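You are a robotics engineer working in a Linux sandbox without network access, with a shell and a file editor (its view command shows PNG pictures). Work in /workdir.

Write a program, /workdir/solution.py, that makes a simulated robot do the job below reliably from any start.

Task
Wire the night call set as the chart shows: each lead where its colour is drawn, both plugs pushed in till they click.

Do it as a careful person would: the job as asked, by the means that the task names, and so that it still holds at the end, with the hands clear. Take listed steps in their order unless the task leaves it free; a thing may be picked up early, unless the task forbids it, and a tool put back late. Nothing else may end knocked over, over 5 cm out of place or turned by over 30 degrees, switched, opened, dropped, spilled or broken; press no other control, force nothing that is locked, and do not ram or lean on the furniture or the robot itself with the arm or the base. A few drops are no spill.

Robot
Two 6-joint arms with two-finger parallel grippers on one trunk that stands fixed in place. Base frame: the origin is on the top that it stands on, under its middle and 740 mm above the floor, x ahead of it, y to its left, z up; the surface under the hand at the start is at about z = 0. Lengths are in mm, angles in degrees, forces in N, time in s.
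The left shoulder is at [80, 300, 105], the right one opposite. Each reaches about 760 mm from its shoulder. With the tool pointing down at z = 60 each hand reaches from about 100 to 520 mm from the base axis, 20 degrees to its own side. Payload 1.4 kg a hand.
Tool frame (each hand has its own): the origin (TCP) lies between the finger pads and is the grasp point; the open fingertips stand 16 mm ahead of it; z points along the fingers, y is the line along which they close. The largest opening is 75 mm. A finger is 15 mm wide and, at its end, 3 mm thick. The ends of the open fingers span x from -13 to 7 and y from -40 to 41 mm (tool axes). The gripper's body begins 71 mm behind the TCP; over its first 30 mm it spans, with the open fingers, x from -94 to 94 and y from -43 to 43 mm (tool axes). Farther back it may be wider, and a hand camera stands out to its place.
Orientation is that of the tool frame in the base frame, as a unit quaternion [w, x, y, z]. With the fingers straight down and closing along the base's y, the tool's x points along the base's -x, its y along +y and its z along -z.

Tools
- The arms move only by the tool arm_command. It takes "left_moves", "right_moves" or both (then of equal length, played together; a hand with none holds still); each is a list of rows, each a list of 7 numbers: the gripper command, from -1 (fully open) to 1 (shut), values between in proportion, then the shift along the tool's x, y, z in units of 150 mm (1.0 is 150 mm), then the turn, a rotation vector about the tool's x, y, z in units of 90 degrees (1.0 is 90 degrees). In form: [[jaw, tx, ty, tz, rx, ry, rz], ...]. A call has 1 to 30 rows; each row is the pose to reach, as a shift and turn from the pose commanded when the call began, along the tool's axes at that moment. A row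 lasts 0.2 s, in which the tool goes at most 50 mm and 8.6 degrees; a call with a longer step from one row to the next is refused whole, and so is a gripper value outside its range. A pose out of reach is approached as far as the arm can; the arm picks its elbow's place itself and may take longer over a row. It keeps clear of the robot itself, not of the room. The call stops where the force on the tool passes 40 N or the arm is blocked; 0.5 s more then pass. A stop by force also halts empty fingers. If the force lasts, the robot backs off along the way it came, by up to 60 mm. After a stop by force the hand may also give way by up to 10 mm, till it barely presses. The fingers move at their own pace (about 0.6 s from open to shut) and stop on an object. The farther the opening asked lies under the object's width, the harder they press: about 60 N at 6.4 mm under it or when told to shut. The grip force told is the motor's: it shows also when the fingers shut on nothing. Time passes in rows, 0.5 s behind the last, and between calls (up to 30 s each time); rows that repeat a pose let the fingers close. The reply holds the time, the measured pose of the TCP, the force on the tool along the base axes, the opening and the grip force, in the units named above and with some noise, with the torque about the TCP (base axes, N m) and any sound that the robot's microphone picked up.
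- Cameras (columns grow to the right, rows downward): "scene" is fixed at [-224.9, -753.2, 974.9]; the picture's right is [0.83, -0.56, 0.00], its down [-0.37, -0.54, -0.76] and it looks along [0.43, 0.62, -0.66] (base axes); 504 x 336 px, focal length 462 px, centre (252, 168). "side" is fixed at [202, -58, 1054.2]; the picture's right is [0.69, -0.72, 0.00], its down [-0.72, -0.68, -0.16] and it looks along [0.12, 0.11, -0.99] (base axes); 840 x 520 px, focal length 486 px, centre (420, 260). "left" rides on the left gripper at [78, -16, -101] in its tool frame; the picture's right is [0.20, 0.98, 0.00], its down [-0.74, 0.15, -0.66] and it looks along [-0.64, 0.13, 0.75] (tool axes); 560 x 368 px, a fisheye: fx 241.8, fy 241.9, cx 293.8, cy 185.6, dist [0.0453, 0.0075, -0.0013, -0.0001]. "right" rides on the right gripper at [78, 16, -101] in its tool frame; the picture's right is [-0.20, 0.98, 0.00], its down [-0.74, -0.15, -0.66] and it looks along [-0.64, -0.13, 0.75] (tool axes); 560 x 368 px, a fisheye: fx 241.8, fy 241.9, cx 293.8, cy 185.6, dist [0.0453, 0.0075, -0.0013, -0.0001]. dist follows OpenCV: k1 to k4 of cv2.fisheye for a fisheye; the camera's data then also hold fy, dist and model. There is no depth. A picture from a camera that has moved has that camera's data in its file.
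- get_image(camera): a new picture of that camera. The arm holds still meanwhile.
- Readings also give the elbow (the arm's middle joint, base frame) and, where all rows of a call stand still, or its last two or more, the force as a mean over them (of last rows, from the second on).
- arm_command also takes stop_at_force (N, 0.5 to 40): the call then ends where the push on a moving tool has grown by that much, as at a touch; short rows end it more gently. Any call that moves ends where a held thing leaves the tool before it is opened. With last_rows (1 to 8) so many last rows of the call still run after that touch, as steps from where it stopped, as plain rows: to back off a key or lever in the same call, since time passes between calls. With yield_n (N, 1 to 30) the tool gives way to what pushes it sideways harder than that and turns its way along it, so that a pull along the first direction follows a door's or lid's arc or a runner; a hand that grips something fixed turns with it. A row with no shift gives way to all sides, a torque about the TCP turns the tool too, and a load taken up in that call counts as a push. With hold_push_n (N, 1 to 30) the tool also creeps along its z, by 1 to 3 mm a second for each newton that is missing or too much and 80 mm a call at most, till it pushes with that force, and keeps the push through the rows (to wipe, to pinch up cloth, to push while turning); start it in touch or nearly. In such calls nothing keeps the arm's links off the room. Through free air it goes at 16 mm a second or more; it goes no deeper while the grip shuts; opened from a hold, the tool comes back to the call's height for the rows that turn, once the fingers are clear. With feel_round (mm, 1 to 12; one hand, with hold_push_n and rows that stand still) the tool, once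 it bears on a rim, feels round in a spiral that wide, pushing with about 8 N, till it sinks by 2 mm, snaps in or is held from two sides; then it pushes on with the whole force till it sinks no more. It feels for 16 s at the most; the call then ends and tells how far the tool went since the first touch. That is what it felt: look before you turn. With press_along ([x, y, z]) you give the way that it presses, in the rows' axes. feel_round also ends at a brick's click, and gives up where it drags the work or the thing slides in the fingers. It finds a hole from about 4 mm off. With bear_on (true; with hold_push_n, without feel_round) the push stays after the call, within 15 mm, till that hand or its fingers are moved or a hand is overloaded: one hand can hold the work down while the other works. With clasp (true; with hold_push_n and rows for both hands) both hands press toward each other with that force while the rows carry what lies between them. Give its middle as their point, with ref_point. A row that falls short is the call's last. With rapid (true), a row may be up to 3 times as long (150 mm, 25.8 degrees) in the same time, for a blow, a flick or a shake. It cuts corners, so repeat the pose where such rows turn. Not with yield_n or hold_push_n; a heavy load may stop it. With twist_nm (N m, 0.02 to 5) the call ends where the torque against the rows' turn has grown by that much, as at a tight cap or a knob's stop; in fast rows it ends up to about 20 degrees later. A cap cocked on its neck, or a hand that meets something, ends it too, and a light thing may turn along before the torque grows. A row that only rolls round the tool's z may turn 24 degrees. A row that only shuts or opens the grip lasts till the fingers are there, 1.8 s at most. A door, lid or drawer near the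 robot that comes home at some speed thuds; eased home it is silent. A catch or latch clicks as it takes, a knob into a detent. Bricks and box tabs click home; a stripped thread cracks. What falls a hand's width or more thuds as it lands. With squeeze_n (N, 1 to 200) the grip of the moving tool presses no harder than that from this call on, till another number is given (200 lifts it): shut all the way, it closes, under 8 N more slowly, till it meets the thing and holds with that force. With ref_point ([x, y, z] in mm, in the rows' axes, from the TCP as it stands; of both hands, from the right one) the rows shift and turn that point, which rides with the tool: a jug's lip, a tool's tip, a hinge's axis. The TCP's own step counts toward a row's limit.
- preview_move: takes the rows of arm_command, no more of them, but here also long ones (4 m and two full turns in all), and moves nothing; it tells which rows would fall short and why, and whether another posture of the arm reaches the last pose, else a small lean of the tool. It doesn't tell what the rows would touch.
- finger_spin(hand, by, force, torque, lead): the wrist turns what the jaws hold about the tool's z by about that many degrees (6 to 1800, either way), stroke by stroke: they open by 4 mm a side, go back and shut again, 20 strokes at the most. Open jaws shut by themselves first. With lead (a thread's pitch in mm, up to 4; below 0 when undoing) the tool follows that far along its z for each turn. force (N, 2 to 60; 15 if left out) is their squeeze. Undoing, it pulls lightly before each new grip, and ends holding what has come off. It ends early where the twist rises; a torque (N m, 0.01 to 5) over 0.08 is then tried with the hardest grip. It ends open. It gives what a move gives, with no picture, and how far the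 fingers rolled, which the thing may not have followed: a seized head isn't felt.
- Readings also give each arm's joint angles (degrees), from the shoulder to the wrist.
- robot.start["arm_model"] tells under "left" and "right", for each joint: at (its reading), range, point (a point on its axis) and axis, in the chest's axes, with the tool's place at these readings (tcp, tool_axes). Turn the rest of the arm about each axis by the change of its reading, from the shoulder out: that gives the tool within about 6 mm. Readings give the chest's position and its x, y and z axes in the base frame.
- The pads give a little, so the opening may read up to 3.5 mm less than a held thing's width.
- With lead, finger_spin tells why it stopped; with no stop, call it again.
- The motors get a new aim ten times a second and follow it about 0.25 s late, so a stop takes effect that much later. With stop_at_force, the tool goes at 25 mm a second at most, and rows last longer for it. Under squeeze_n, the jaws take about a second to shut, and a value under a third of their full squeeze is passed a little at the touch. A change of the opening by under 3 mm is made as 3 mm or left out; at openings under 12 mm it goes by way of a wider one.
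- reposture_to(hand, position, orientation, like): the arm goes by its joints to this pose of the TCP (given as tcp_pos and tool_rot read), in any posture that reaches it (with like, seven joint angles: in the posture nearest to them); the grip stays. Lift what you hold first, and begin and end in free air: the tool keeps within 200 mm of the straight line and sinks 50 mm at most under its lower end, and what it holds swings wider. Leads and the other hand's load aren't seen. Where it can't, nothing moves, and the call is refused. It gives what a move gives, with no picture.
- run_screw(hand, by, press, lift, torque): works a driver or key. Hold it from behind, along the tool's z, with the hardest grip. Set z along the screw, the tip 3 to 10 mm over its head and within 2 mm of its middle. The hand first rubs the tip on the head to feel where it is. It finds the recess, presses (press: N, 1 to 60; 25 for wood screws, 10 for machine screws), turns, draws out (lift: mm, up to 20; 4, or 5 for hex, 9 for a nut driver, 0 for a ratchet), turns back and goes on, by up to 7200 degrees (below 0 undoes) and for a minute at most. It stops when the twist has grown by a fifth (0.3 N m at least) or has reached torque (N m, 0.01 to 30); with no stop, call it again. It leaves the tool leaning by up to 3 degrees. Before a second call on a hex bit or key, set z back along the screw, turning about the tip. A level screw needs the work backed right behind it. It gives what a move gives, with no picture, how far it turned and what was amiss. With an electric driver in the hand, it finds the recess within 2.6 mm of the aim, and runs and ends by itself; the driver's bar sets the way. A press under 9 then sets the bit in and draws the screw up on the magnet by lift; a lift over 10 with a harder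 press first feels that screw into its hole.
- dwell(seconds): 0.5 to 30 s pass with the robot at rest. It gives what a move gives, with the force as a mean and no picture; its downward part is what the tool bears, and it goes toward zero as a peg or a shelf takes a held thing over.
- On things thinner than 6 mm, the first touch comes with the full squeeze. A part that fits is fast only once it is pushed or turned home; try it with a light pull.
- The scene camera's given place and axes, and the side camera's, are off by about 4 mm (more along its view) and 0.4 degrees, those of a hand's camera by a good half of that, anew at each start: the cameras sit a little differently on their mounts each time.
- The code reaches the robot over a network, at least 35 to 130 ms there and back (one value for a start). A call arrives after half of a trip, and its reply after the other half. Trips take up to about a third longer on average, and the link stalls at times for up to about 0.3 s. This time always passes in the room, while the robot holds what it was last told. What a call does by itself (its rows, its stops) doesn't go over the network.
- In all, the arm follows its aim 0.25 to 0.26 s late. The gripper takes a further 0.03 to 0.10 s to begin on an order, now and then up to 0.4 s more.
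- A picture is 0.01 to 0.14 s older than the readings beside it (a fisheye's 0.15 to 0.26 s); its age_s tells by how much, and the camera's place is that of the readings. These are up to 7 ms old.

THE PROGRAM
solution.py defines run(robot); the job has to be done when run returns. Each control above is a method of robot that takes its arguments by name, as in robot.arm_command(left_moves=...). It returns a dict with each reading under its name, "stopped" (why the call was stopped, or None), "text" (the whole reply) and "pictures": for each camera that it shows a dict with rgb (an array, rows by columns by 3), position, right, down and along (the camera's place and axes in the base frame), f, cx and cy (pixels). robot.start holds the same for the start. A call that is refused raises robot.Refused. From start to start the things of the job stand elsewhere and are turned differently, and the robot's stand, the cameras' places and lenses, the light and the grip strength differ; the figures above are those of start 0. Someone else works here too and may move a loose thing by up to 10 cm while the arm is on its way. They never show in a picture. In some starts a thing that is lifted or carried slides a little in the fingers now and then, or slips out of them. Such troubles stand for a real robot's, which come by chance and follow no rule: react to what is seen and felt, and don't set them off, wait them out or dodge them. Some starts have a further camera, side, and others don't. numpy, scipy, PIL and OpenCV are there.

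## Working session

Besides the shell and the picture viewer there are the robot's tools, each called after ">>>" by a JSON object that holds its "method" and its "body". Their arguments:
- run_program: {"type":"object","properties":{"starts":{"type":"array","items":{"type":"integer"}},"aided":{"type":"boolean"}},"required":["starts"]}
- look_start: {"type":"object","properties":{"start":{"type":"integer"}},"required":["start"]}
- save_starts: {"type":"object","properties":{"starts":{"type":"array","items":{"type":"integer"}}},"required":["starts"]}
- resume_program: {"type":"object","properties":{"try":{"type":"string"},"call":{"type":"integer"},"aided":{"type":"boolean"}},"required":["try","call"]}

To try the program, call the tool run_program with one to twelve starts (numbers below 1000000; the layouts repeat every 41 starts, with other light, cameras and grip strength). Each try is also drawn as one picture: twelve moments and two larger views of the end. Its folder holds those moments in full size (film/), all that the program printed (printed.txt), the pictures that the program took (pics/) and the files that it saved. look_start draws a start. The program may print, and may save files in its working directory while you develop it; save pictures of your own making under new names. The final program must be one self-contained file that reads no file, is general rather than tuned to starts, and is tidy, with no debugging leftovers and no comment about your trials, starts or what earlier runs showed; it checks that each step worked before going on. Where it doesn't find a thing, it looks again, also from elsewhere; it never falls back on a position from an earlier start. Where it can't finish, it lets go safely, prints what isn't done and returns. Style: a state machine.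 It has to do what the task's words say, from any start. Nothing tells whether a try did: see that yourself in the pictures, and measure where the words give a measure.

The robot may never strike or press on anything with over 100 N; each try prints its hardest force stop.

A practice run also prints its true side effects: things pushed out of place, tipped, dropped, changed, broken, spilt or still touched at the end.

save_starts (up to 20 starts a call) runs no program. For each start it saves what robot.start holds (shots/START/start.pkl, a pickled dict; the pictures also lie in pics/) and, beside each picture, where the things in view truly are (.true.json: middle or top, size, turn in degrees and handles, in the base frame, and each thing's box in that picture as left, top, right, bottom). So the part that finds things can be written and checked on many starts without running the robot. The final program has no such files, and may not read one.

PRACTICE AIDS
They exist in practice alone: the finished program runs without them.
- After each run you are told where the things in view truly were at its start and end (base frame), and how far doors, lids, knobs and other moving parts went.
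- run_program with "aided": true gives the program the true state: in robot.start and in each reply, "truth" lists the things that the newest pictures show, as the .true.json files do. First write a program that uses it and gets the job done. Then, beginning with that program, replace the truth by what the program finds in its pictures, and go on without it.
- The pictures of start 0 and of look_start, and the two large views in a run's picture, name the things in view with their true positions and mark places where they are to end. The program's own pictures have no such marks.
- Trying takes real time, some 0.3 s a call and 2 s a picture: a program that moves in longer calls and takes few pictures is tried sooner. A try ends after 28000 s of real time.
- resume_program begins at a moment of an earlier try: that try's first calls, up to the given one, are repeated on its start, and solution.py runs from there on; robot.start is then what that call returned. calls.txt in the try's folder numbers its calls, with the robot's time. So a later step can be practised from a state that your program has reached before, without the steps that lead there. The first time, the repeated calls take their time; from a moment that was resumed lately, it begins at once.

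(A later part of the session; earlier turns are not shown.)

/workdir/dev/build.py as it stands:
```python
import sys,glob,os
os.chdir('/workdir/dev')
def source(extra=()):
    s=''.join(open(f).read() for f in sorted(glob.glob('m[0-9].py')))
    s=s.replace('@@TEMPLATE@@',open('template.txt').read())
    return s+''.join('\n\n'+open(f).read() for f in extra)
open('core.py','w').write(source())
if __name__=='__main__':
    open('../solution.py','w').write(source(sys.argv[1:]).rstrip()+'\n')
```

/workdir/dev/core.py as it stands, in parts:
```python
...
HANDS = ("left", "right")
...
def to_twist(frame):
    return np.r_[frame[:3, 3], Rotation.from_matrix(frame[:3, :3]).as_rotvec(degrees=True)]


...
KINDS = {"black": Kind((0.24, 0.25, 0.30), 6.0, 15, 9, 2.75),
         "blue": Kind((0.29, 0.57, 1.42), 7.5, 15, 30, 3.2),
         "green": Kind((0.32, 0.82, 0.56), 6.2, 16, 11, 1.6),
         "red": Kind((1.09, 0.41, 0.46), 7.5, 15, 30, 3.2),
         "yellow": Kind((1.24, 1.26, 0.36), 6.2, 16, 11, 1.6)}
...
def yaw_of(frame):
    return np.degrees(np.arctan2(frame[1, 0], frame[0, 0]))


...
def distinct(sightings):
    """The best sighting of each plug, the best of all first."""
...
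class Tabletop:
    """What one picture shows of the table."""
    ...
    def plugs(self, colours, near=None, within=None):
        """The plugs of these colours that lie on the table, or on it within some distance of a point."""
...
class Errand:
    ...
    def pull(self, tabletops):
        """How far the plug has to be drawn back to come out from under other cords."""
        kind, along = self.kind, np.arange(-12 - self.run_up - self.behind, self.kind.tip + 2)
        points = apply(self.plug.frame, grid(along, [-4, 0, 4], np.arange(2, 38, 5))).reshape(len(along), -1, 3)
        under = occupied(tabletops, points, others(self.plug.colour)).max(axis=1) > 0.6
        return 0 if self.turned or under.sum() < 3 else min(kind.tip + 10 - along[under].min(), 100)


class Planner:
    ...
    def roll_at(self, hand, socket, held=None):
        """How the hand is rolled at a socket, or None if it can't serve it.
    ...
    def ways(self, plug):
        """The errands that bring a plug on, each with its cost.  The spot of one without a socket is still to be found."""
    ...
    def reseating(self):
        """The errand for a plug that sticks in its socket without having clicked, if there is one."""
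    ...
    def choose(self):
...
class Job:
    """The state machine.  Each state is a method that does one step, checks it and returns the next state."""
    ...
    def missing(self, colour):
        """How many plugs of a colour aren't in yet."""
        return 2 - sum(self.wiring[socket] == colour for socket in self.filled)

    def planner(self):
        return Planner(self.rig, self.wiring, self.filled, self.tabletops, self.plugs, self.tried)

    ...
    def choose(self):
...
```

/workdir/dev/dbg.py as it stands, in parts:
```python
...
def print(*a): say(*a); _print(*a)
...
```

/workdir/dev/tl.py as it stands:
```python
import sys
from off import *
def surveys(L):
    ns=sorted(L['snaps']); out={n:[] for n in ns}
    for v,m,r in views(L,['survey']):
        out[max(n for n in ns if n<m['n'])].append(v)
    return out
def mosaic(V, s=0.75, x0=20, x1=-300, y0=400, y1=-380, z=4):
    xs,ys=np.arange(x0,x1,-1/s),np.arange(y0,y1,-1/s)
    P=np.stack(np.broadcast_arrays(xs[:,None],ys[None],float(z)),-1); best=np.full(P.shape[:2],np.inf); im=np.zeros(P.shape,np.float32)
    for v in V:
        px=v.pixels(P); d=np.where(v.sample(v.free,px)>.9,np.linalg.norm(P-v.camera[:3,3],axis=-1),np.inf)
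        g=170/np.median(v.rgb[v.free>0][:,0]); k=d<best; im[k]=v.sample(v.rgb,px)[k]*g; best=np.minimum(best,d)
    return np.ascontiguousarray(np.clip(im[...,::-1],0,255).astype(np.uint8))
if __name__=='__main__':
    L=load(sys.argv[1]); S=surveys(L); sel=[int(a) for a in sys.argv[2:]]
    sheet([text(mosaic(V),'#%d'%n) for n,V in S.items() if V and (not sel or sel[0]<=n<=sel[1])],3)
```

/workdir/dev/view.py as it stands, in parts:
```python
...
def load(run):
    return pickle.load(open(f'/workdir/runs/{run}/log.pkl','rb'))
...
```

```bash
cd /workdir/dev; cat > t29.py <<'EOF'
import sys,time
from off import *
from tl import surveys
WIRING=('black','blue','blue','black','green','red','red','green','yellow','yellow')
def job_at(L,n,V):
    class R: start=L['log'][0][2]
    job=Job(R); snap=L['snaps'][n]
    job.rig.calibration.__dict__.update(snap['cal'])
    for name,kw,r,m in L['log']:
        if m.get('n',0)>n and 'set' in m and m['marks']: job.rig.calibration.state[:6]=to_twist(m['set']); break
    job.filled=set(snap['filled']); job.wiring=WIRING
    job.tabletops=[Tabletop(v) for v in V if v.marks]
    seen=distinct([p for t in job.tabletops for p in t.plugs(filter(job.missing,KINDS))])
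    job.plugs=[p for c in KINDS for p in [p for p in seen if p.colour==c][:job.missing(c)]]
    return job
def desc(e): return '%s %s(%d,%d,%d) behind %d turned %d runup %d roll %s -> %s' % (e.hand, e.plug.colour, *e.plug.position[:2], e.plug.yaw, e.behind, e.turned, e.run_up, e.roll, e.socket if e.spot is None else (e.spot[:2,3], round(yaw_of(e.spot))))
if __name__=='__main__':
    L=load(sys.argv[1]); S=surveys(L)
    for n,V in S.items():
        if not V or (len(sys.argv)>2 and str(n) not in sys.argv[2:]): continue
        job=job_at(L,n,V)
        if len(job.filled)==10: continue
        t=time.process_time(); P=job.planner()
        e=P.reseating(); print('#',n,sorted(job.filled),' '.join('%s(%d,%d,%d)' % (p.colour[:3], *p.position[:2], p.yaw) for p in job.plugs), 'RESEAT' if e else '')
        e=P.choose(); print('    %.1fs'%(time.process_time()-t), e and desc(e), e and e.pull(job.tabletops))
        if len(sys.argv)>2:
            print([[P.roll_at(h,s) for s in range(10)] for h in HANDS])
            for c,e in sorted((w for p in job.plugs for w in P.ways(p)),key=lambda w:w[0])[:25]: print('      %.1f'%c,desc(e))
EOF
python3 t29.py 014_start1
```

```text
# 2 [] bla(-64,-91,5) bla(-56,-158,6) blu(-158,-152,-8) blu(-148,-84,-9) gre(-110,276,-3) gre(-106,344,-3) red(-117,93,13) red(-133,159,13) yel(-59,-309,2) yel(-61,-241,2) 
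    0.6s right yellow(-59,-309,2) behind 0 turned 0 runup 0 roll 38 -> 9 0
# 30 [9] bla(-63,-91,6) bla(-56,-158,6) blu(-148,-84,-9) blu(-158,-153,-9) gre(-110,276,-3) gre(-106,344,-2) red(-117,93,13) red(-133,159,13) yel(-61,-240,1) 
    0.5s right yellow(-61,-240,1) behind 0 turned 0 runup 0 roll 38 -> 8 0
# 57 [8, 9] bla(-64,-91,6) bla(-56,-158,6) blu(-148,-84,-9) blu(-158,-153,-9) gre(-110,276,-2) gre(-107,344,-2) red(-133,159,13) red(-117,93,13) 
    0.5s left blue(-148,-84,-9) behind 0 turned 0 runup 16 roll -25 -> 1 29
# 86 [3, 8, 9] bla(-52,-163,-25) blu(-133,-77,94) gre(-107,344,-2) gre(-110,276,-3) red(-117,93,13) red(-133,159,13) 
    0.7s left black(-52,-163,-25) behind 0 turned 0 runup 0 roll -38 -> 0 0
# 128 [0, 3, 8, 9] blu(-107,192,50) blu(-78,207,59) gre(-109,276,-3) gre(-106,344,-2) red(-118,246,30) red(-76,242,51) 
    2.3s left green(-109,276,-3) behind 0 turned 0 runup 16 roll -38 -> 7 0
# 158 [0, 3, 5, 8, 9] blu(-75,209,64) blu(-104,194,45) gre(-110,276,-3) gre(-106,344,-3) red(-74,243,55) 
    1.5s left green(-110,276,-3) behind 0 turned 0 runup 0 roll -38 -> 7 0
# 184 [0, 3, 4, 5, 8, 9] blu(-103,194,45) blu(-75,208,62) gre(-103,313,73) red(-74,244,54) 
    2.0s left green(-103,313,73) behind 0 turned 0 runup 0 roll -38 -> 7 0
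# 202 [0, 3, 4, 5, 8, 9] blu(-76,209,66) blu(-103,194,45) gre(-121,68,49) red(-74,244,54) 
    1.4s right green(-121,68,49) behind 0 turned 0 runup 64 roll 25 -> 7 82
# 217 [0, 3, 4, 5, 8, 9] blu(-76,209,66) blu(-104,194,45) gre(-121,72,46) red(-74,244,53) 
    2.3s right green(-121,72,46) behind 74 turned 0 runup 0 roll None -> (array([-222.,    0.]), 0) 87
# 235 [0, 3, 4, 5, 8, 9] blu(-76,209,66) blu(-104,194,45) gre(-112,28,9) red(-74,244,53) 
    1.4s right green(-112,28,9) behind 0 turned 0 runup 8 roll 25 -> 7 38
# 253 [0, 3, 4, 5, 8, 9] blu(-103,194,45) blu(-76,209,63) gre(-139,0,-16) red(-73,245,52) 
    2.0s left green(-139,0,-16) behind 0 turned 0 runup 0 roll -38 -> 7 0
# 312 [0, 3, 4, 5, 8, 9] blu(-76,209,67) blu(-103,194,45) gre(-102,-28,-26) red(-74,244,54) 
    1.4s left green(-102,-28,-26) behind 0 turned 0 runup 0 roll -38 -> 7 0
# 377 [0, 3, 4, 5, 8, 9] blu(-76,208,64) blu(-103,194,45) gre(-99,-13,-19) red(-74,245,54) 
    2.0s left green(-99,-13,-19) behind 0 turned 0 runup 0 roll -38 -> 7 0
# 459 [0, 3, 4, 5, 7, 8, 9] blu(-76,209,66) blu(-103,194,45) red(-74,245,54) 
    1.7s left blue(-103,194,45) behind 82 turned 0 runup 0 roll None -> (array([-230.,  240.]), 0) 100
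# 478 [0, 3, 4, 5, 7, 8, 9] blu(-169,168,68) blu(-108,206,46) red(-125,227,68) 
    1.1s left red(-125,227,68) behind 0 turned 0 runup 0 roll -25 -> 6 0
# 511 [0, 3, 4, 5, 6, 7, 8, 9] blu(-169,168,67) blu(-106,206,46) 
    0.1s left blue(-106,206,46) behind 0 turned 0 runup 52 roll -25 -> 1 89
# 546 [0, 2, 3, 4, 5, 6, 7, 8, 9] blu(-107,207,48) 
    0.0s left blue(-107,207,48) behind 0 turned 0 runup 52 roll -25 -> 1 91
# 565 [0, 2, 3, 4, 5, 6, 7, 8, 9] blu(-112,187,-15) 
    0.0s left blue(-112,187,-15) behind 0 turned 0 runup 42 roll -25 -> 1 85
# 583 [0, 2, 3, 4, 5, 6, 7, 8, 9] blu(-112,192,5) 
    0.0s left blue(-112,192,5) behind 0 turned 0 runup 52 roll -25 -> 1 94
# 601 [0, 2, 3, 4, 5, 6, 7, 8, 9] blu(-124,200,35) 
    0.0s left blue(-124,200,35) behind 0 turned 0 runup 42 roll -25 -> 1 88
```

>>> {"method": "run_program", "body": {"starts": [0], "aided": true}}

```text
start 0: the program ran to its end; ended at 543 s after 420 calls; force stops 0; side effects: none; picture: runs/015_start0/film.png
truly, at the start (base frame, mm): black lead middle [285.0, -25.0, 2.0]; black plug middle [380.0, 11.0, 6.0], turned -68.0 degrees; black plug middle [406.0, -52.0, 6.0], turned -68.0 degrees; blue lead middle [197.0, -76.0, 3.0]; blue plug middle [325.0, -81.0, 8.0], turned -108.0 degrees; blue plug middle [304.0, -146.0, 8.0], turned -108.0 degrees; red lead middle [243.0, 119.0, 3.0]; red plug middle [348.0, 191.0, 8.0], turned -71.0 degrees; red plug middle [370.0, 126.0, 8.0], turned -71.0 degrees; green lead middle [196.0, 273.0, 2.0]; green plug middle [303.0, 326.0, 6.0], turned -80.0 degrees; green plug middle [315.0, 259.0, 6.0], turned -80.0 degrees; yellow lead middle [287.0, -212.0, 2.0]; yellow plug middle [401.0, -171.0, 6.0], turned -87.0 degrees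; yellow plug middle [404.0, -239.0, 6.0], turned -87.0 degrees
truly, at the end (base frame, mm): black lead middle [367.0, 201.0, 28.0]; black plug middle [460.0, 315.0, 43.0], turned -89.0 degrees; black plug middle [460.0, 74.0, 43.0], turned -91.0 degrees; blue lead middle [351.0, 163.0, 24.0]; blue plug middle [470.0, 118.0, 42.0], turned 90.0 degrees; blue plug middle [470.0, 210.0, 42.0], turned 90.0 degrees; red lead middle [350.0, -56.0, 20.0]; red plug middle [470.0, -14.0, 42.0], turned -90.0 degrees; red plug middle [470.0, -105.0, 42.0], turned -90.0 degrees; green lead middle [363.0, -82.0, 26.0]; green plug middle [462.0, 30.0, 42.0], turned -90.0 degrees; green plug middle [462.0, -189.0, 42.0], turned -91.0 degrees; yellow lead middle [349.0, -272.0, 24.0]; yellow plug middle [462.0, -231.0, 42.0], turned -90.0 degrees; yellow plug middle [462.0, -315.0, 42.0], turned -90.0 degrees
trouble in inspect: the plug sits askew in the fingers
trouble in lay_down: the way is out of reach
All five leads are wired as the chart shows.
FILLED [0, 1, 2, 3, 4, 5, 6, 7, 8, 9] troubles 2 rounds 12
```

```bash
cd /workdir/dev; cat ../runs/015_start0/trace.txt | cut -c1-230
```

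```text
#0 t3 cpu1.5 begin: 
#2 t10 cpu3.1 survey: bla(-69,-51,21 f0.99) bla(-95,11,21 f0.97) blu(-181,-142,-18 f0.98) blu(-160,-77,-17 f0.98) gre(-173,326,9 f0.99) gre(-162,259,9 f0.98) red(-114,124,17 f0.99) red(-135,188,18 f0.99) yel(-78,-170,2 f0.97) yel(
#8 t15 cpu0.1 read_chart: ('black', 'blue', 'blue', 'black', 'green', 'red', 'red', 'green', 'yellow', 'yellow')
#10 t15 cpu0.6 choose: right yellow(-74,-239,3) behind 0 turned 0 runup 0 way 0 roll 38 -> 9
#10 t19 cpu0.3 approach: [ -73.6 -239. ] yaw 4.0 fit 0.97 cord 1.00 runup 0 way 0 pull 0
#12 t24 cpu0.1 reach_down: 
#16 t25 cpu0.1 grip: held [-0.1  0.  -0.5  0.   0.   0. ] w 10.7 roll 38 sag [-0.   0.1 -0.3  0.2 -0.1 -0. ]
#18 t28 cpu0.1 carry: 
     look inspect marks 16 tip [-19.4  13.7  -1.9] turn [38.1  0.1 -0.2] [(array([7.6, 6.5, 1. ]), 0)]
#20 t32 cpu0.1 inspect: held [-0.1  0.5  0.3  0.   0.9  0. ] w 10.7 roll 38 sag [-0.1 -0.  -0.1 -0.  -0.1  0.1]
     look align marks 17 tip [-4.6 -2.6 -0.4] turn [37.7 -0.2 -0.2] [(array([ 6.7,  5.7, -0.3]), 1)]
     look align marks 16 tip [-7.4  2.1 -0.9] turn [38.3  0.5 -0.3] [(array([ 6.3,  6. , -0.1]), 0)]
     look align marks 17 tip [-4.5  0.5 -0.4] turn [38.   0.1 -0.1] [(array([ 6.4,  5.6, -0.4]), 1)]
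#23 t39 cpu0.2 align: 
     lean -1.0 1 -> -0.5 askew [-0.   0.2  0.1] e 1.4 Fx -6 
     lean 0.0 7 -> 2.4 askew [ 0.  -0.3  0. ] e 7.0 Fx -10 
     lean 5.0 10 -> 7.2 askew [ 0.  -0.3  0.2] e 10.0 Fx -15 
#29 t43 cpu0.0 enter: 
     lean 12.0 13 -> 11.7 askew [ 0.  -0.   0.3] e 13.7 Fx -15 CLICK
     lean 11.0 0 -> 11.8 askew [-0.   0.2  0.1] e 0.4 Fx 2 CLICK
#32 t45 cpu0.0 press: 
#34 t48 cpu0.0 release: 
#36 t54 cpu1.8 survey: bla(-69,-51,22 f0.99) bla(-95,11,21 f0.98) blu(-180,-142,-18 f0.98) blu(-160,-77,-17 f0.98) gre(-173,326,9 f0.99) gre(-162,259,9 f0.99) red(-114,123,18 f0.99) red(-136,188,18 f0.99) yel(-75,-171,30 f0.97) ma
#42 t54 cpu0.5 choose: right yellow(-75,-171,30) behind 0 turned 0 runup 0 way 0 roll 38 -> 8
#42 t59 cpu0.3 approach: [ -74.9 -170.7] yaw 29.1 fit 0.97 cord 1.00 runup 0 way 0 pull 0
#44 t63 cpu0.1 reach_down: 
#48 t65 cpu0.1 grip: held [-0.6  0.  -0.2  0.   0.3  0. ] w 10.5 roll 38 sag [ 0.1  0.  -0.1  0.   0.1  0. ]
#50 t68 cpu0.1 carry: 
     look inspect marks 17 tip [-20.7  15.4  -3.4] turn [37.8  0.  -0.4] [(array([6.8, 6.7, 0.8]), 0)]
#52 t72 cpu0.1 inspect: held [0.9 0.  0.2 0.  1.2 0. ] w 10.5 roll 38 sag [-0.   0.1 -0.2 -0.  -0.2  0.1]
     look align marks 18 tip [-4.6 -1.4  1.3] turn [38.1  0.1 -0.4] [(array([5.9, 7.8, 1.1]), 1)]
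     look align marks 19 tip [-5.4  0.8 -1.1] turn [38.1  0.1  0.1] [(array([6.6, 7.8, 0.6]), 1)]
     look align marks 19 tip [-5.2  1.3  0.4] turn [38.2 -0.   0. ] [(array([6.3, 7.2, 0.1]), 1)]
     look align marks 19 tip [-5.9  0.3 -1. ] turn [38.1 -0.2  0. ] [(array([6.1, 7.2, 0.6]), 1)]
#55 t81 cpu0.3 align: 
     lean -1.0 1 -> -0.4 askew [ 0.   0.4 -0.1] e 1.0 Fx -5 
     lean 0.0 7 -> 5.2 askew [ 0.   0.  -0.6] e 7.0 Fx -2 
     lean 5.0 10 -> 7.9 askew [ 0.   0.2 -0.8] e 10.4 Fx -11 
#63 t85 cpu0.0 enter: 
     lean 12.0 13 -> 12.2 askew [ 0.   0.4 -0.7] e 13.9 Fx -19 CLICK
     lean 11.0 0 -> 11.5 askew [ 0.   0.6 -0.2] e 0.7 Fx 1 CLICK
#66 t88 cpu0.0 press: 
#68 t90 cpu0.0 release: 
#70 t96 cpu1.5 survey: bla(-69,-51,21 f0.99) bla(-95,10,21 f0.98) blu(-180,-142,-18 f0.98) blu(-160,-77,-17 f0.98) gre(-162,259,9 f0.99) gre(-173,326,9 f0.99) red(-114,123,18 f0.99) red(-136,188,18 f0.99) marks [17, 20, 18, 15]
#76 t96 cpu0.5 choose: right red(-114,123,18) behind 0 turned 0 runup 0 way 0 roll 25 -> 6
#76 t102 cpu0.3 approach: [-114.5  123.8] yaw 18.4 fit 0.99 cord 1.00 runup 0 way 0 pull 0
#78 t106 cpu0.1 reach_down: 
#82 t108 cpu0.1 grip: held [ 0.3  0.  -0.2  0.   0.   0. ] w 13.4 roll 25 sag [0.1 0.2 0.  0.  0.1 0.1]
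#84 t112 cpu0.1 carry: 
     look inspect marks 16 tip [-20.9 -16.3  -4. ] turn [24.9  0.4  0. ] [(array([2.2, 7.1, 1.2]), 0)]
#86 t115 cpu0.1 inspect: held [0.3 0.  0.1 0.  0.  0. ] w 13.4 roll 25 sag [ 0.   0.  -0.  -0.2 -0.   0.1]
     look align marks 22 tip [-4.6  0.4  0.3] turn [25.1  0.2 -0.2] [(array([1.5, 7.5, 1. ]), 0)]
#89 t117 cpu0.1 align: 
     lean -1.0 1 -> 0.9 askew [ 0.  -0.3 -0.1] e 1.0 Fx -5 
     lean 0.0 7 -> 4.5 askew [ 0.  -0.9 -0.3] e 6.6 Fx -7 
     lean 5.0 10 -> 16.2 askew [ 0.  -1.9 -0.7] e 8.7 Fx -9 
#91 t121 cpu0.0 enter: 
     lean 21.2 10 -> 20.5 askew [ 0.  -0.1 -0.2] e 11.2 Fx -20 
     lean 25.5 10 -> 20.6 askew [-0.   0.6  0. ] e 12.3 Fx -19 
     lean 25.6 13 -> 21.3 askew [-0.   0.5  0.1] e 15.9 Fx -22 
     lean 30.0 0 -> 30.2 askew [ 0.  -0.1 -0. ] e 0.5 Fx -1 CLICK
#94 t128 cpu0.1 press: 
#99 t130 cpu0.0 release: 
#101 t136 cpu1.5 survey: bla(-69,-51,22 f0.98) bla(-95,11,22 f0.97) blu(-181,-142,-18 f0.98) blu(-160,-76,-16 f0.99) gre(-173,326,9 f0.99) gre(-162,259,9 f0.99) red(-136,136,67 f0.97) marks [17, 19, 18, 14]
#107 t136 cpu0.5 choose: right red(-136,136,67) behind 0 turned 0 runup 0 way 0 roll 25 -> 5
#107 t142 cpu0.3 approach: [-136.3  136.8] yaw 69.0 fit 0.98 cord 1.00 runup 0 way 0 pull 0
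#109 t146 cpu0.1 reach_down: 
#113 t148 cpu0.1 grip: held [ 0.5  0.  -0.3  0.   0.   0. ] w 13.4 roll 25 sag [-0.1  0.1  0.1 -0.2 -0.1 -0.1]
#115 t152 cpu0.1 carry: 
     look inspect marks 23 tip [-20.   13.5  -2.5] turn [25.  -0.  -0.3] [(array([-0.3,  7.2,  0.8]), 0)]
#117 t156 cpu0.1 inspect: held [0.5 0.  0.1 0.  0.5 0. ] w 13.4 roll 38 sag [-0.1  0.   0.3 -0.5 -0.2 -0. ]
     look align marks 20 tip [-4.3 -1.3 -0.4] turn [38. -0.  0.] [(array([0.2, 7.4, 0.9]), 1)]
     look align marks 19 tip [-4.5  0.4 -0.3] turn [38.   0.3 -0.1] [(array([-0.6,  7.8,  0.6]), 0)]
#120 t161 cpu0.2 align: 
     lean -1.0 1 -> 1.0 askew [ 0.  -0.4 -0.3] e 0.8 Fx -2 
     lean 0.0 7 -> 3.8 askew [ 0.  -0.7 -0.6] e 5.7 Fx -10 
     lean 5.0 10 -> 14.5 askew [ 0.  -1.7 -1.4] e 6.9 Fx -11 
#124 t165 cpu0.0 enter: 
     lean 19.5 10 -> 21.4 askew [ 0.  -0.8 -0.6] e 7.8 Fx -15 
     lean 26.4 10 -> 27.6 askew [ 0.   0.1 -0.4] e 8.3 Fx -15 
     lean 31.0 10 -> 31.3 askew [ 0.   0.2 -0. ] e 8.8 Fx -16 CLICK
     lean 30.0 0 -> 29.6 askew [-0.   0.4  0.3] e 0.8 Fx -1 CLICK
#127 t169 cpu0.0 press: 
#131 t172 cpu0.0 release: 
#133 t178 cpu1.3 survey: bla(-69,-51,21 f0.99) bla(-95,12,22 f0.96) blu(-181,-142,-18 f0.98) blu(-159,-77,-18 f0.98) gre(-173,325,9 f0.99) gre(-161,259,9 f0.99) marks [15, 20, 18, 14]
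#139 t178 cpu0.4 choose: left blue(-181,-142,-18) behind 0 turned 0 runup 0 way 0 roll -25 -> 2
#139 t182 cpu0.3 approach: [-179.8 -142.2] yaw -18.8 fit 0.98 cord 1.00 runup 0 way 0 pull 0
#141 t187 cpu0.1 reach_down: 
#145 t188 cpu0.1 grip: held [ 0.5  0.  -2.5  0.   0.2  0. ] w 13.4 roll -25 sag [-0.2  0.4 -0.3  0.1  0.1  0. ]
#147 t193 cpu0.1 carry: 
     look inspect marks 16 tip [-18.7 -14.4  -1. ] turn [-25.1  -0.2   0.2] [(array([-6.1,  8.8,  3. ]), 0)]
#149 t196 cpu0.1 inspect: held [ 0.5  0.  -1.2  0.   0.2  0. ] w 13.2 roll -38 sag [-0.2  0.2 -0.1 -0.2  0.  -0. ]
     look align marks 17 tip [-4.3 -0.1  0.8] turn [-38.   -0.2  -0.5] [(array([-5.9,  8.4,  2.5]), 0)]
#152 t198 cpu0.1 align: 
     lean -1.0 1 -> 1.2 askew [ 0.  -0.6 -0.1] e 0.7 Fx -4 
     lean 0.0 7 -> 3.4 askew [ 0.  -0.8  0.2] e 6.5 Fx -10 
     lean 5.0 10 -> 3.6 askew [ 0.  -0.2  0.1] e 10.4 Fx -18 
#154 t202 cpu0.0 enter: 
     lean 8.6 10 -> 3.7 askew [ 0.   0.5 -0.2] e 10.9 Fx -21 
     lean 8.7 13 -> 3.9 askew [ 0.   0.5 -0.2] e 14.6 Fx -21 
     lean 8.9 16 -> 3.9 askew [ 0.   1.5 -0.9] e 19.1 Fx -18 
     lean 8.9 19 -> 4.1 askew [ 0.   0.4 -0.4] e 20.9 Fx -18 
     lean 9.1 22 -> 4.7 askew [ 0.  -0.  -0.1] e 23.1 Fx -21 
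     lean 9.7 23 -> 4.8 askew [ 0.  -0.  -0.3] e 24.2 Fx -24 
     lean 9.8 24 -> 5.8 askew [ 0.   0.3 -0.2] e 25.1 Fx -20 
     lean 10.8 25 -> 6.5 askew [-0.   1.   0.3] e 27.4 Fx -17 
     lean 11.5 25 -> 8.6 askew [-0.   0.2  0.1] e 27.5 Fx -15 
     lean 13.6 26 -> 13.5 askew [ 0.  -0.6  0.8] e 27.4 Fx -15 
     lean 13.5 0 -> 8.1 askew [ 0.   1.1 -0.4] e 1.5 Fx -3 
#157 t231 cpu0.3 press: 
     look withdraw marks 18 tip [ 8.1 -2.4 -9.8] turn [-37.8   1.2   0. ] [(array([-9.2, 12. ,  7.3]), 26)]
     lean 3.1 -3 -> -9.1 askew [ 0.   3.8 -1.2] e 0.6 Fx -0 
     lean -12.0 0 -> -11.1 askew [ 0.   1.4 -0.3] e 1.1 Fx 4 
#176 t233 cpu0.1 withdraw: 
     look inspect marks 16 tip [-18.5 -10.7  -4.5] turn [-37.8   0.1   0.6] [(array([-9.5, 11.3,  6.5]), 27)]
#179 t234 cpu0.1 inspect: held [  0.5   0.   -1.5   0.  -19.1   0. ] w 13.4 roll None sag [-0.   0.  -0.2 -0.2 -0.   0. ]
trouble in inspect: the plug sits askew in the fingers
#181 t236 cpu0.4 recover: 
#182 t236 cpu0.0 lay_down: 
trouble in lay_down: the way is out of reach
#182 t236 cpu0.0 recover: 
#182 t239 cpu0.0 release: 
#184 t245 cpu1.3 survey: bla(-69,-51,22 f0.99) bla(-95,12,22 f0.97) blu(-160,-98,-52 f0.98) blu(-77,98,5 f0.98) gre(-173,325,9 f0.99) gre(-162,259,9 f0.99) marks [18, 13, 15, 19]
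#190 t245 cpu0.7 choose: left blue(-77,98,5) behind 0 turned 0 runup 0 way 0 roll -25 -> 1
#190 t250 cpu0.3 approach: [-77.9  99. ] yaw 4.8 fit 0.98 cord 1.00 runup 0 way 0 pull 0
#192 t254 cpu0.1 reach_down: 
#196 t256 cpu0.1 grip: held [-0.4  0.  -0.8  0.   0.1  0. ] w 13.2 roll -25 sag [ 0.   0.2 -0.1 -0.2  0.1  0.1]
#198 t259 cpu0.1 carry: 
     look inspect marks 18 tip [-20.  -14.8  -3.8] turn [-24.8   0.2  -0.1] [(array([-5.8,  8.4,  2.1]), -1)]
#200 t262 cpu0.1 inspect: held [-0.4 -0.5 -0.6  0.   0.1  0. ] w 13.2 roll -25 sag [-0.   0.1 -0.3 -0.1 -0.1  0.2]
     look align marks 16 tip [-2.4  0.5  1.2] turn [-25.1   0.    0.4] [(array([-5.7,  8.8,  2.2]), -1)]
     look align marks 16 tip [-6.5 -0.6 -1.1] turn [-25.1   0.1  -0.2] [(array([-5.6,  8.5,  1.6]), 0)]
     look align marks 16 tip [-4.8 -0.5  0.3] turn [-24.9  -0.2   0.2] [(array([-5.3,  8.7,  2.4]), 0)]
#203 t269 cpu0.2 align: 
     lean -1.0 1 -> 2.2 askew [ 0.  -0.2  0.4] e 0.7 Fx -4 
     lean 0.0 7 -> 6.8 askew [ 0.  -0.7  0.7] e 7.1 Fx -5 
     lean 5.0 10 -> 13.5 askew [ 0.  -1.6  1. ] e 9.6 Fx -10 
#209 t273 cpu0.0 enter: 
     lean 18.5 10 -> 20.3 askew [ 0.  -0.8  0.9] e 10.6 Fx -18 
     lean 25.3 10 -> 20.5 askew [-0.   1.2  0.2] e 12.8 Fx -18 
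     lean 25.5 13 -> 21.5 askew [-0.   1.3  0.1] e 17.6 Fx -18 
     lean 30.0 0 -> 31.0 askew [ 0.   0.2 -0.3] e 0.8 Fx -4 CLICK
#212 t280 cpu0.1 press: 
#217 t282 cpu0.0 release: 
#219 t288 cpu1.2 survey: bla(-69,-51,22 f0.99) bla(-95,12,22 f0.97) blu(-177,-95,-90 f0.97) gre(-173,326,9 f0.99) gre(-162,259,8 f0.99) marks [18, 15, 15, 20]
#225 t288 cpu0.3 choose: left blue(-177,-95,-90) behind 0 turned 0 runup 52 way 17 roll -25 -> 2
#225 t294 cpu0.3 approach: [-179.3  -99.8] yaw -90.8 fit 0.99 cord 1.00 runup 0 way 18 pull 0
#227 t299 cpu0.1 reach_down: 
#231 t300 cpu0.1 grip: held [-1.5  0.  -1.6  0.  -0.2  0. ] w 13.7 roll -25 sag [-0.   0.2 -0.3  0.  -0.2 -0.1]
#233 t305 cpu0.1 carry: 
     look inspect marks 20 tip [-20.1 -14.3  -2.2] turn [-24.9   0.3   0. ] [(array([-8.2,  8.3,  3.9]), -4)]
#235 t309 cpu0.1 inspect: held [-3.   0.  -0.4  0.   3.7  0. ] w 13.7 roll -38 sag [-0.   0.1 -0.1 -0.4 -0.1  0. ]
     look align marks 18 tip [-3.1  0.1 -0.2] turn [-38.   -0.1   0. ] [(array([-7.6,  8.3,  3.3]), 0)]
#238 t311 cpu0.1 align: 
     lean -1.0 1 -> 1.8 askew [ 0.  -0.7  0.1] e 0.6 Fx -4 
     lean 0.0 7 -> 4.6 askew [ 0.  -1.1  0.5] e 6.4 Fx -12 
     lean 5.0 10 -> 4.7 askew [ 0.  -0.5  0.2] e 9.8 Fx -17 
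#240 t315 cpu0.0 enter: 
     lean 9.7 10 -> 4.8 askew [ 0.   0.5 -0.2] e 10.9 Fx -21 
     lean 9.8 13 -> 4.8 askew [ 0.   0.5 -0.2] e 14.5 Fx -22 
     lean 9.8 16 -> 20.9 askew [ 0.  -1.6  1.2] e 14.4 Fx -2 
     lean 25.9 16 -> 34.6 askew [ 0.  -1.6  0.8] e 13.2 Fx -21 CLICK
     lean 30.0 0 -> 34.1 askew [ 0.  -1.3  0.5] e 1.9 Fx 1 CLICK
#243 t323 cpu0.1 press: 
#249 t325 cpu0.0 release: 
#251 t331 cpu0.9 survey: bla(-69,-51,21 f0.99) bla(-95,11,23 f0.98) gre(-173,325,9 f0.99) gre(-162,259,9 f0.99) marks [18, 13, 17, 19]
#257 t331 cpu0.2 choose: left green(-162,259,9) behind 0 turned 0 runup 0 way 0 roll -38 -> 7
#257 t335 cpu0.3 approach: [-161.6  259.5] yaw 8.5 fit 0.98 cord 1.00 runup 0 way 0 pull 0
#259 t339 cpu0.1 reach_down: 
#263 t341 cpu0.1 grip: held [-0.7  0.  -0.3  0.   0.1  0. ] w 10.7 roll -38 sag [ 0.   0.  -0.1 -0.2  0.   0.1]
#265 t346 cpu0.1 carry: 
     look inspect marks 0 tip [-19.6 -15.7   1.2] turn [-38.2  -0.3   0.2] [(array([ 6. ,  8.6, -2.1]), 0)]
#267 t349 cpu0.1 inspect: held [-0.7 -0.5  0.2  0.   1.   0. ] w 10.7 roll -38 sag [-0.1  0.2 -0.2 -0.2 -0.2  0. ]
     look align marks 0 tip [-3.5 -1.4  2. ] turn [-38.2  -0.2  -0.1] [(array([ 3.5,  8.5, -1.8]), 1)]
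     look align marks 0 tip [-4.9  0.3  0.6] turn [-37.9  -0.1   0. ] [(array([ 3.9,  8.9, -2.5]), 1)]
#270 t354 cpu0.1 align: 
     lean -1.0 1 -> -1.3 askew [ 0.   0.2 -0.2] e 0.7 Fx -5 
     lean 0.0 7 -> -1.1 askew [ 0.   0.  -0.1] e 5.2 Fx -14 
     lean 5.0 10 -> -0.7 askew [ 0.  -0.1 -0.1] e 7.1 Fx -20 
     lean 5.0 11 -> -0.8 askew [ 0.   2.2 -1.6] e 11.2 Fx -13 
     lean -8.0 0 -> -4.5 askew [ 0.   1.6 -0.3] e 1.4 Fx 8 
#274 t362 cpu0.1 enter: 
     look inspect marks 0 tip [-16.4 -16.7   0.3] turn [-38.1  -0.2  -0.1] [(array([ 6.7,  9.6, -3.2]), 1)]
#280 t365 cpu0.1 inspect: held [ 0.8 -0.5 -0.3  0.   1.   0. ] w 10.7 roll -38 sag [ 0.  -0.1  0.1 -0.5 -0.1  0.1]
     look align marks 0 tip [-4.6 -1.2  3. ] turn [-38.2  -0.3  -0.2] [(array([ 2.6,  8.3, -1.8]), 1)]
     look align marks 0 tip [-4.8 -0.9  0.2] turn [-38.1  -0.2   0.1] [(array([ 1.9,  9.1, -2. ]), 1)]
#283 t370 cpu0.1 align: 
     lean -1.0 1 -> 0.2 askew [-0.   0.1  0.1] e 0.7 Fx -1 
     lean 0.0 7 -> 0.6 askew [ 0.  -0.1  0. ] e 5.1 Fx -12 
     lean 5.0 10 -> 0.7 askew [ 0.   0.4 -0.3] e 7.9 Fx -21 
     lean 5.0 11 -> 0.6 askew [ 0.   2.  -1.3] e 10.9 Fx -13 
     lean -8.0 0 -> -3.7 askew [ 0.   2.  -0.3] e 1.5 Fx 7 
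#287 t378 cpu0.1 enter: 
     look inspect marks 0 tip [-21.1 -12.  -10.1] turn [-37.4   0.6   0.2] [(array([ 5.5, 10.8, -3.2]), 1)]
#293 t381 cpu0.1 inspect: held [ 0.8 -0.5 -0.3  0.   1.   0. ] w 10.7 roll -38 sag [ 0.  -0.4 -0.1 -0.5 -0.   0.1]
     look align marks 0 tip [-4.2 -0.8  9.1] turn [-38.6  -0.7  -0.3] [(array([ 2.2,  8.9, -1.6]), 2)]
     look align marks 9 tip [-6.6 -0.  -0.2] turn [-37.7   0.2  -0.2] [(array([3.6, 9. , 1.3]), 2)]
     look align marks 9 tip [-3.3  1.6  2.5] turn [-38.5  -0.2   0.3] [(array([4.3, 8.7, 2.7]), 2)]
#296 t388 cpu0.2 align: 
     lean -1.0 1 -> -1.6 askew [ 0.   0.2 -0.3] e 0.9 Fx -3 
     lean 0.0 7 -> -1.1 askew [ 0.   0.2 -0.3] e 5.5 Fx -13 
     lean 5.0 10 -> -0.8 askew [ 0.   0.5 -0.5] e 7.8 Fx -20 
     lean 5.0 11 -> 7.1 askew [ 0.   1.2 -0.7] e 10.5 Fx -6 
#302 t395 cpu0.1 enter: 
     lean 12.0 13 -> 8.4 askew [ 0.   0.9 -0.9] e 11.7 Fx -19 
     lean 11.0 0 -> 12.5 askew [ 0.   0.9 -0.9] e 1.3 Fx -6 CLICK
#307 t399 cpu0.0 press: 
#310 t403 cpu0.0 release: 
#312 t409 cpu1.1 survey: bla(-69,-51,21 f0.99) bla(-94,11,22 f0.98) gre(-179,62,84 f0.98) marks [18, 14, 15, 19]
#318 t409 cpu0.2 choose: right green(-179,62,84) behind 0 turned 0 runup 0 way 0 roll 25 -> 4
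#318 t414 cpu0.3 approach: [-180.4   63.1] yaw 84.7 fit 0.98 cord 1.00 runup 0 way 0 pull 0
#320 t419 cpu0.1 reach_down: 
#324 t420 cpu0.1 grip: held [-1.   0.  -0.5  0.  -0.   0. ] w 10.7 roll 25 sag [-0.   0.1 -0.1  0.1  0.  -0.1]
#326 t425 cpu0.1 carry: 
     look inspect marks 23 tip [-20.4  15.   -1.1] turn [24.9  0.   0.1] [(array([-1.3,  7.7,  3.5]), -1)]
#328 t428 cpu0.1 inspect: held [-1.   0.   0.3  0.   2.7  0. ] w 10.7 roll 10 sag [ 0.1  0.   0.1 -0.4  0.   0.1]
     look align marks 26 tip [-4.6  2.3  0.1] turn [10.2  0.1 -0. ] [(array([-0.8,  8.7,  3.4]), 1)]
     look align marks 26 tip [-5.8 -1.  -0.4] turn [ 9.9 -0.1  0. ] [(array([-0.5,  9. ,  3. ]), 2)]
     look align marks 26 tip [-4.4 -0.3  0.4] turn [10.  -0.2 -0.1] [(array([-0.9,  9.2,  3.3]), 2)]
#331 t436 cpu0.3 align: 
     lean -1.0 1 -> 0.5 askew [-0.   0.1  0.1] e 0.6 Fx -6 
     lean 0.0 7 -> 7.0 askew [ 0.  -0.7 -0.4] e 5.5 Fx -12 
     lean 5.0 10 -> 8.7 askew [ 0.  -0.5 -0.3] e 8.5 Fx -16 
#337 t440 cpu0.0 enter: 
     lean 12.0 13 -> 13.7 askew [ 0.  -0.3 -0.2] e 11.8 Fx -12 CLICK
     lean 11.0 0 -> 12.3 askew [-0.   0.1  0.1] e 0.4 Fx 3 CLICK
#340 t442 cpu0.0 press: 
#342 t445 cpu0.0 release: 
#344 t450 cpu0.8 survey: bla(-69,-51,21 f0.99) bla(-95,12,22 f0.95) marks [15, 20, 16, 14]
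#350 t450 cpu0.1 choose: left black(-95,12,22) behind 0 turned 0 runup 24 way 1 roll -38 -> 0
#350 t454 cpu0.3 approach: [-94.7  12.1] yaw 20.7 fit 0.97 cord 1.00 runup 24 way 2 pull 54
#352 t461 cpu0.1 reach_down: 
#358 t464 cpu0.1 grip: held [ 4.   0.  -1.6  0.  -0.4  0. ] w 10.7 roll -38 sag [-0.   0.1  0.1 -0.2  0.1  0. ]
#361 t469 cpu0.1 carry: 
     look inspect marks 17 tip [-21.3 -15.7  -3.9] turn [-38.1   0.2   0.5] [(array([-8.6,  8.9,  4.5]), 0)]
#363 t472 cpu0.1 inspect: held [ 4.   1.  -1.5  0.  -2.8  0. ] w 10.7 roll -38 sag [-0.  -0.  -0.2 -0.1 -0.1 -0.1]
     look align marks 13 tip [-4.4  1.9  0.6] turn [-38.   -0.    0.2] [(array([-8.8,  9.5,  5.3]), -2)]
     look align marks 12 tip [-4.4 -1.6  0.9] turn [-37.8  -0.1  -0.5] [(array([-8.7,  9.7,  5.1]), -2)]
     look align marks 12 tip [-4.1  0.1 -0.1] turn [-38.1   0.1   0.2] [(array([-9. ,  9.3,  5. ]), -2)]
#366 t479 cpu0.2 align: 
     lean -1.0 1 -> 1.0 askew [ 0.  -0.6  0.1] e 0.8 Fx -6 
     lean 0.0 7 -> 1.1 askew [ 0.  -0.5  0.1] e 7.4 Fx -9 
     lean 5.0 10 -> 1.3 askew [-0.   0.8  0.4] e 12.4 Fx -19 
     lean 5.0 11 -> 6.1 askew [-0.   0.9  0.2] e 13.1 Fx -9 
#372 t486 cpu0.0 enter: 
     lean 10.0 13 -> 8.4 askew [-0.   0.7  0.4] e 14.7 Fx -10 
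     lean 9.0 0 -> 10.5 askew [-0.   0.9  0.1] e 1.3 Fx 5 CLICK
#377 t490 cpu0.0 press: 
#380 t494 cpu0.0 release: 
#382 t500 cpu0.7 survey: bla(-134,71,-52 f0.95) marks [15, 19, 18, 14]
#388 t500 cpu0.0 choose: left black(-134,71,-52) behind 0 turned 0 runup 0 way 0 roll -25 -> 3
#388 t504 cpu0.3 approach: [-133.8   70.2] yaw -53.8 fit 0.96 cord 1.00 runup 0 way 0 pull 0
#390 t508 cpu0.1 reach_down: 
#394 t510 cpu0.1 grip: held [ 0.1  0.  -0.3  0.  -0.1  0. ] w 10.7 roll -25 sag [-0.   0.3 -0.3 -0.2 -0.1  0.1]
#396 t514 cpu0.1 carry: 
     look inspect marks 24 tip [-19.7  14.   -1.2] turn [-24.9   0.2   0. ] [(array([-2.6,  8.3,  3.9]), -1)]
#398 t517 cpu0.1 inspect: held [ 0.1  0.5 -0.2  0.  -1.5  0. ] w 10.7 roll -25 sag [ 0.   0.1  0.  -0.6 -0.2  0.1]
     look align marks 24 tip [-3.7  0.  -0.4] turn [-24.9  -0.1   0. ] [(array([-2.2,  7.6,  4.3]), -2)]
#401 t519 cpu0.1 align: 
     lean -1.0 1 -> 0.0 askew [ 0.  -0.3  0.2] e 0.9 Fx -6 
     lean 0.0 7 -> 2.0 askew [ 0.  -0.4  0.2] e 7.3 Fx -15 
     lean 5.0 10 -> 5.6 askew [ 0.  -0.4  0.3] e 10.5 Fx -18 
#403 t523 cpu0.0 enter: 
     lean 10.0 13 -> 9.9 askew [ 0.  -0.2  0.4] e 14.3 Fx -17 CLICK
     lean 9.0 0 -> 8.9 askew [ 0.   0.1 -0.2] e 0.6 Fx -6 CLICK
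#406 t526 cpu0.0 press: 
#408 t528 cpu0.0 release: 
#410 t534 cpu0.6 survey:  marks [18, 14, 15, 19]
#416 t534 cpu0.0 choose: 
All five leads are wired as the chart shows.
#416 t543 cpu0.0 finish: 
FILLED [0, 1, 2, 3, 4, 5, 6, 7, 8, 9] troubles 2 rounds 12
```

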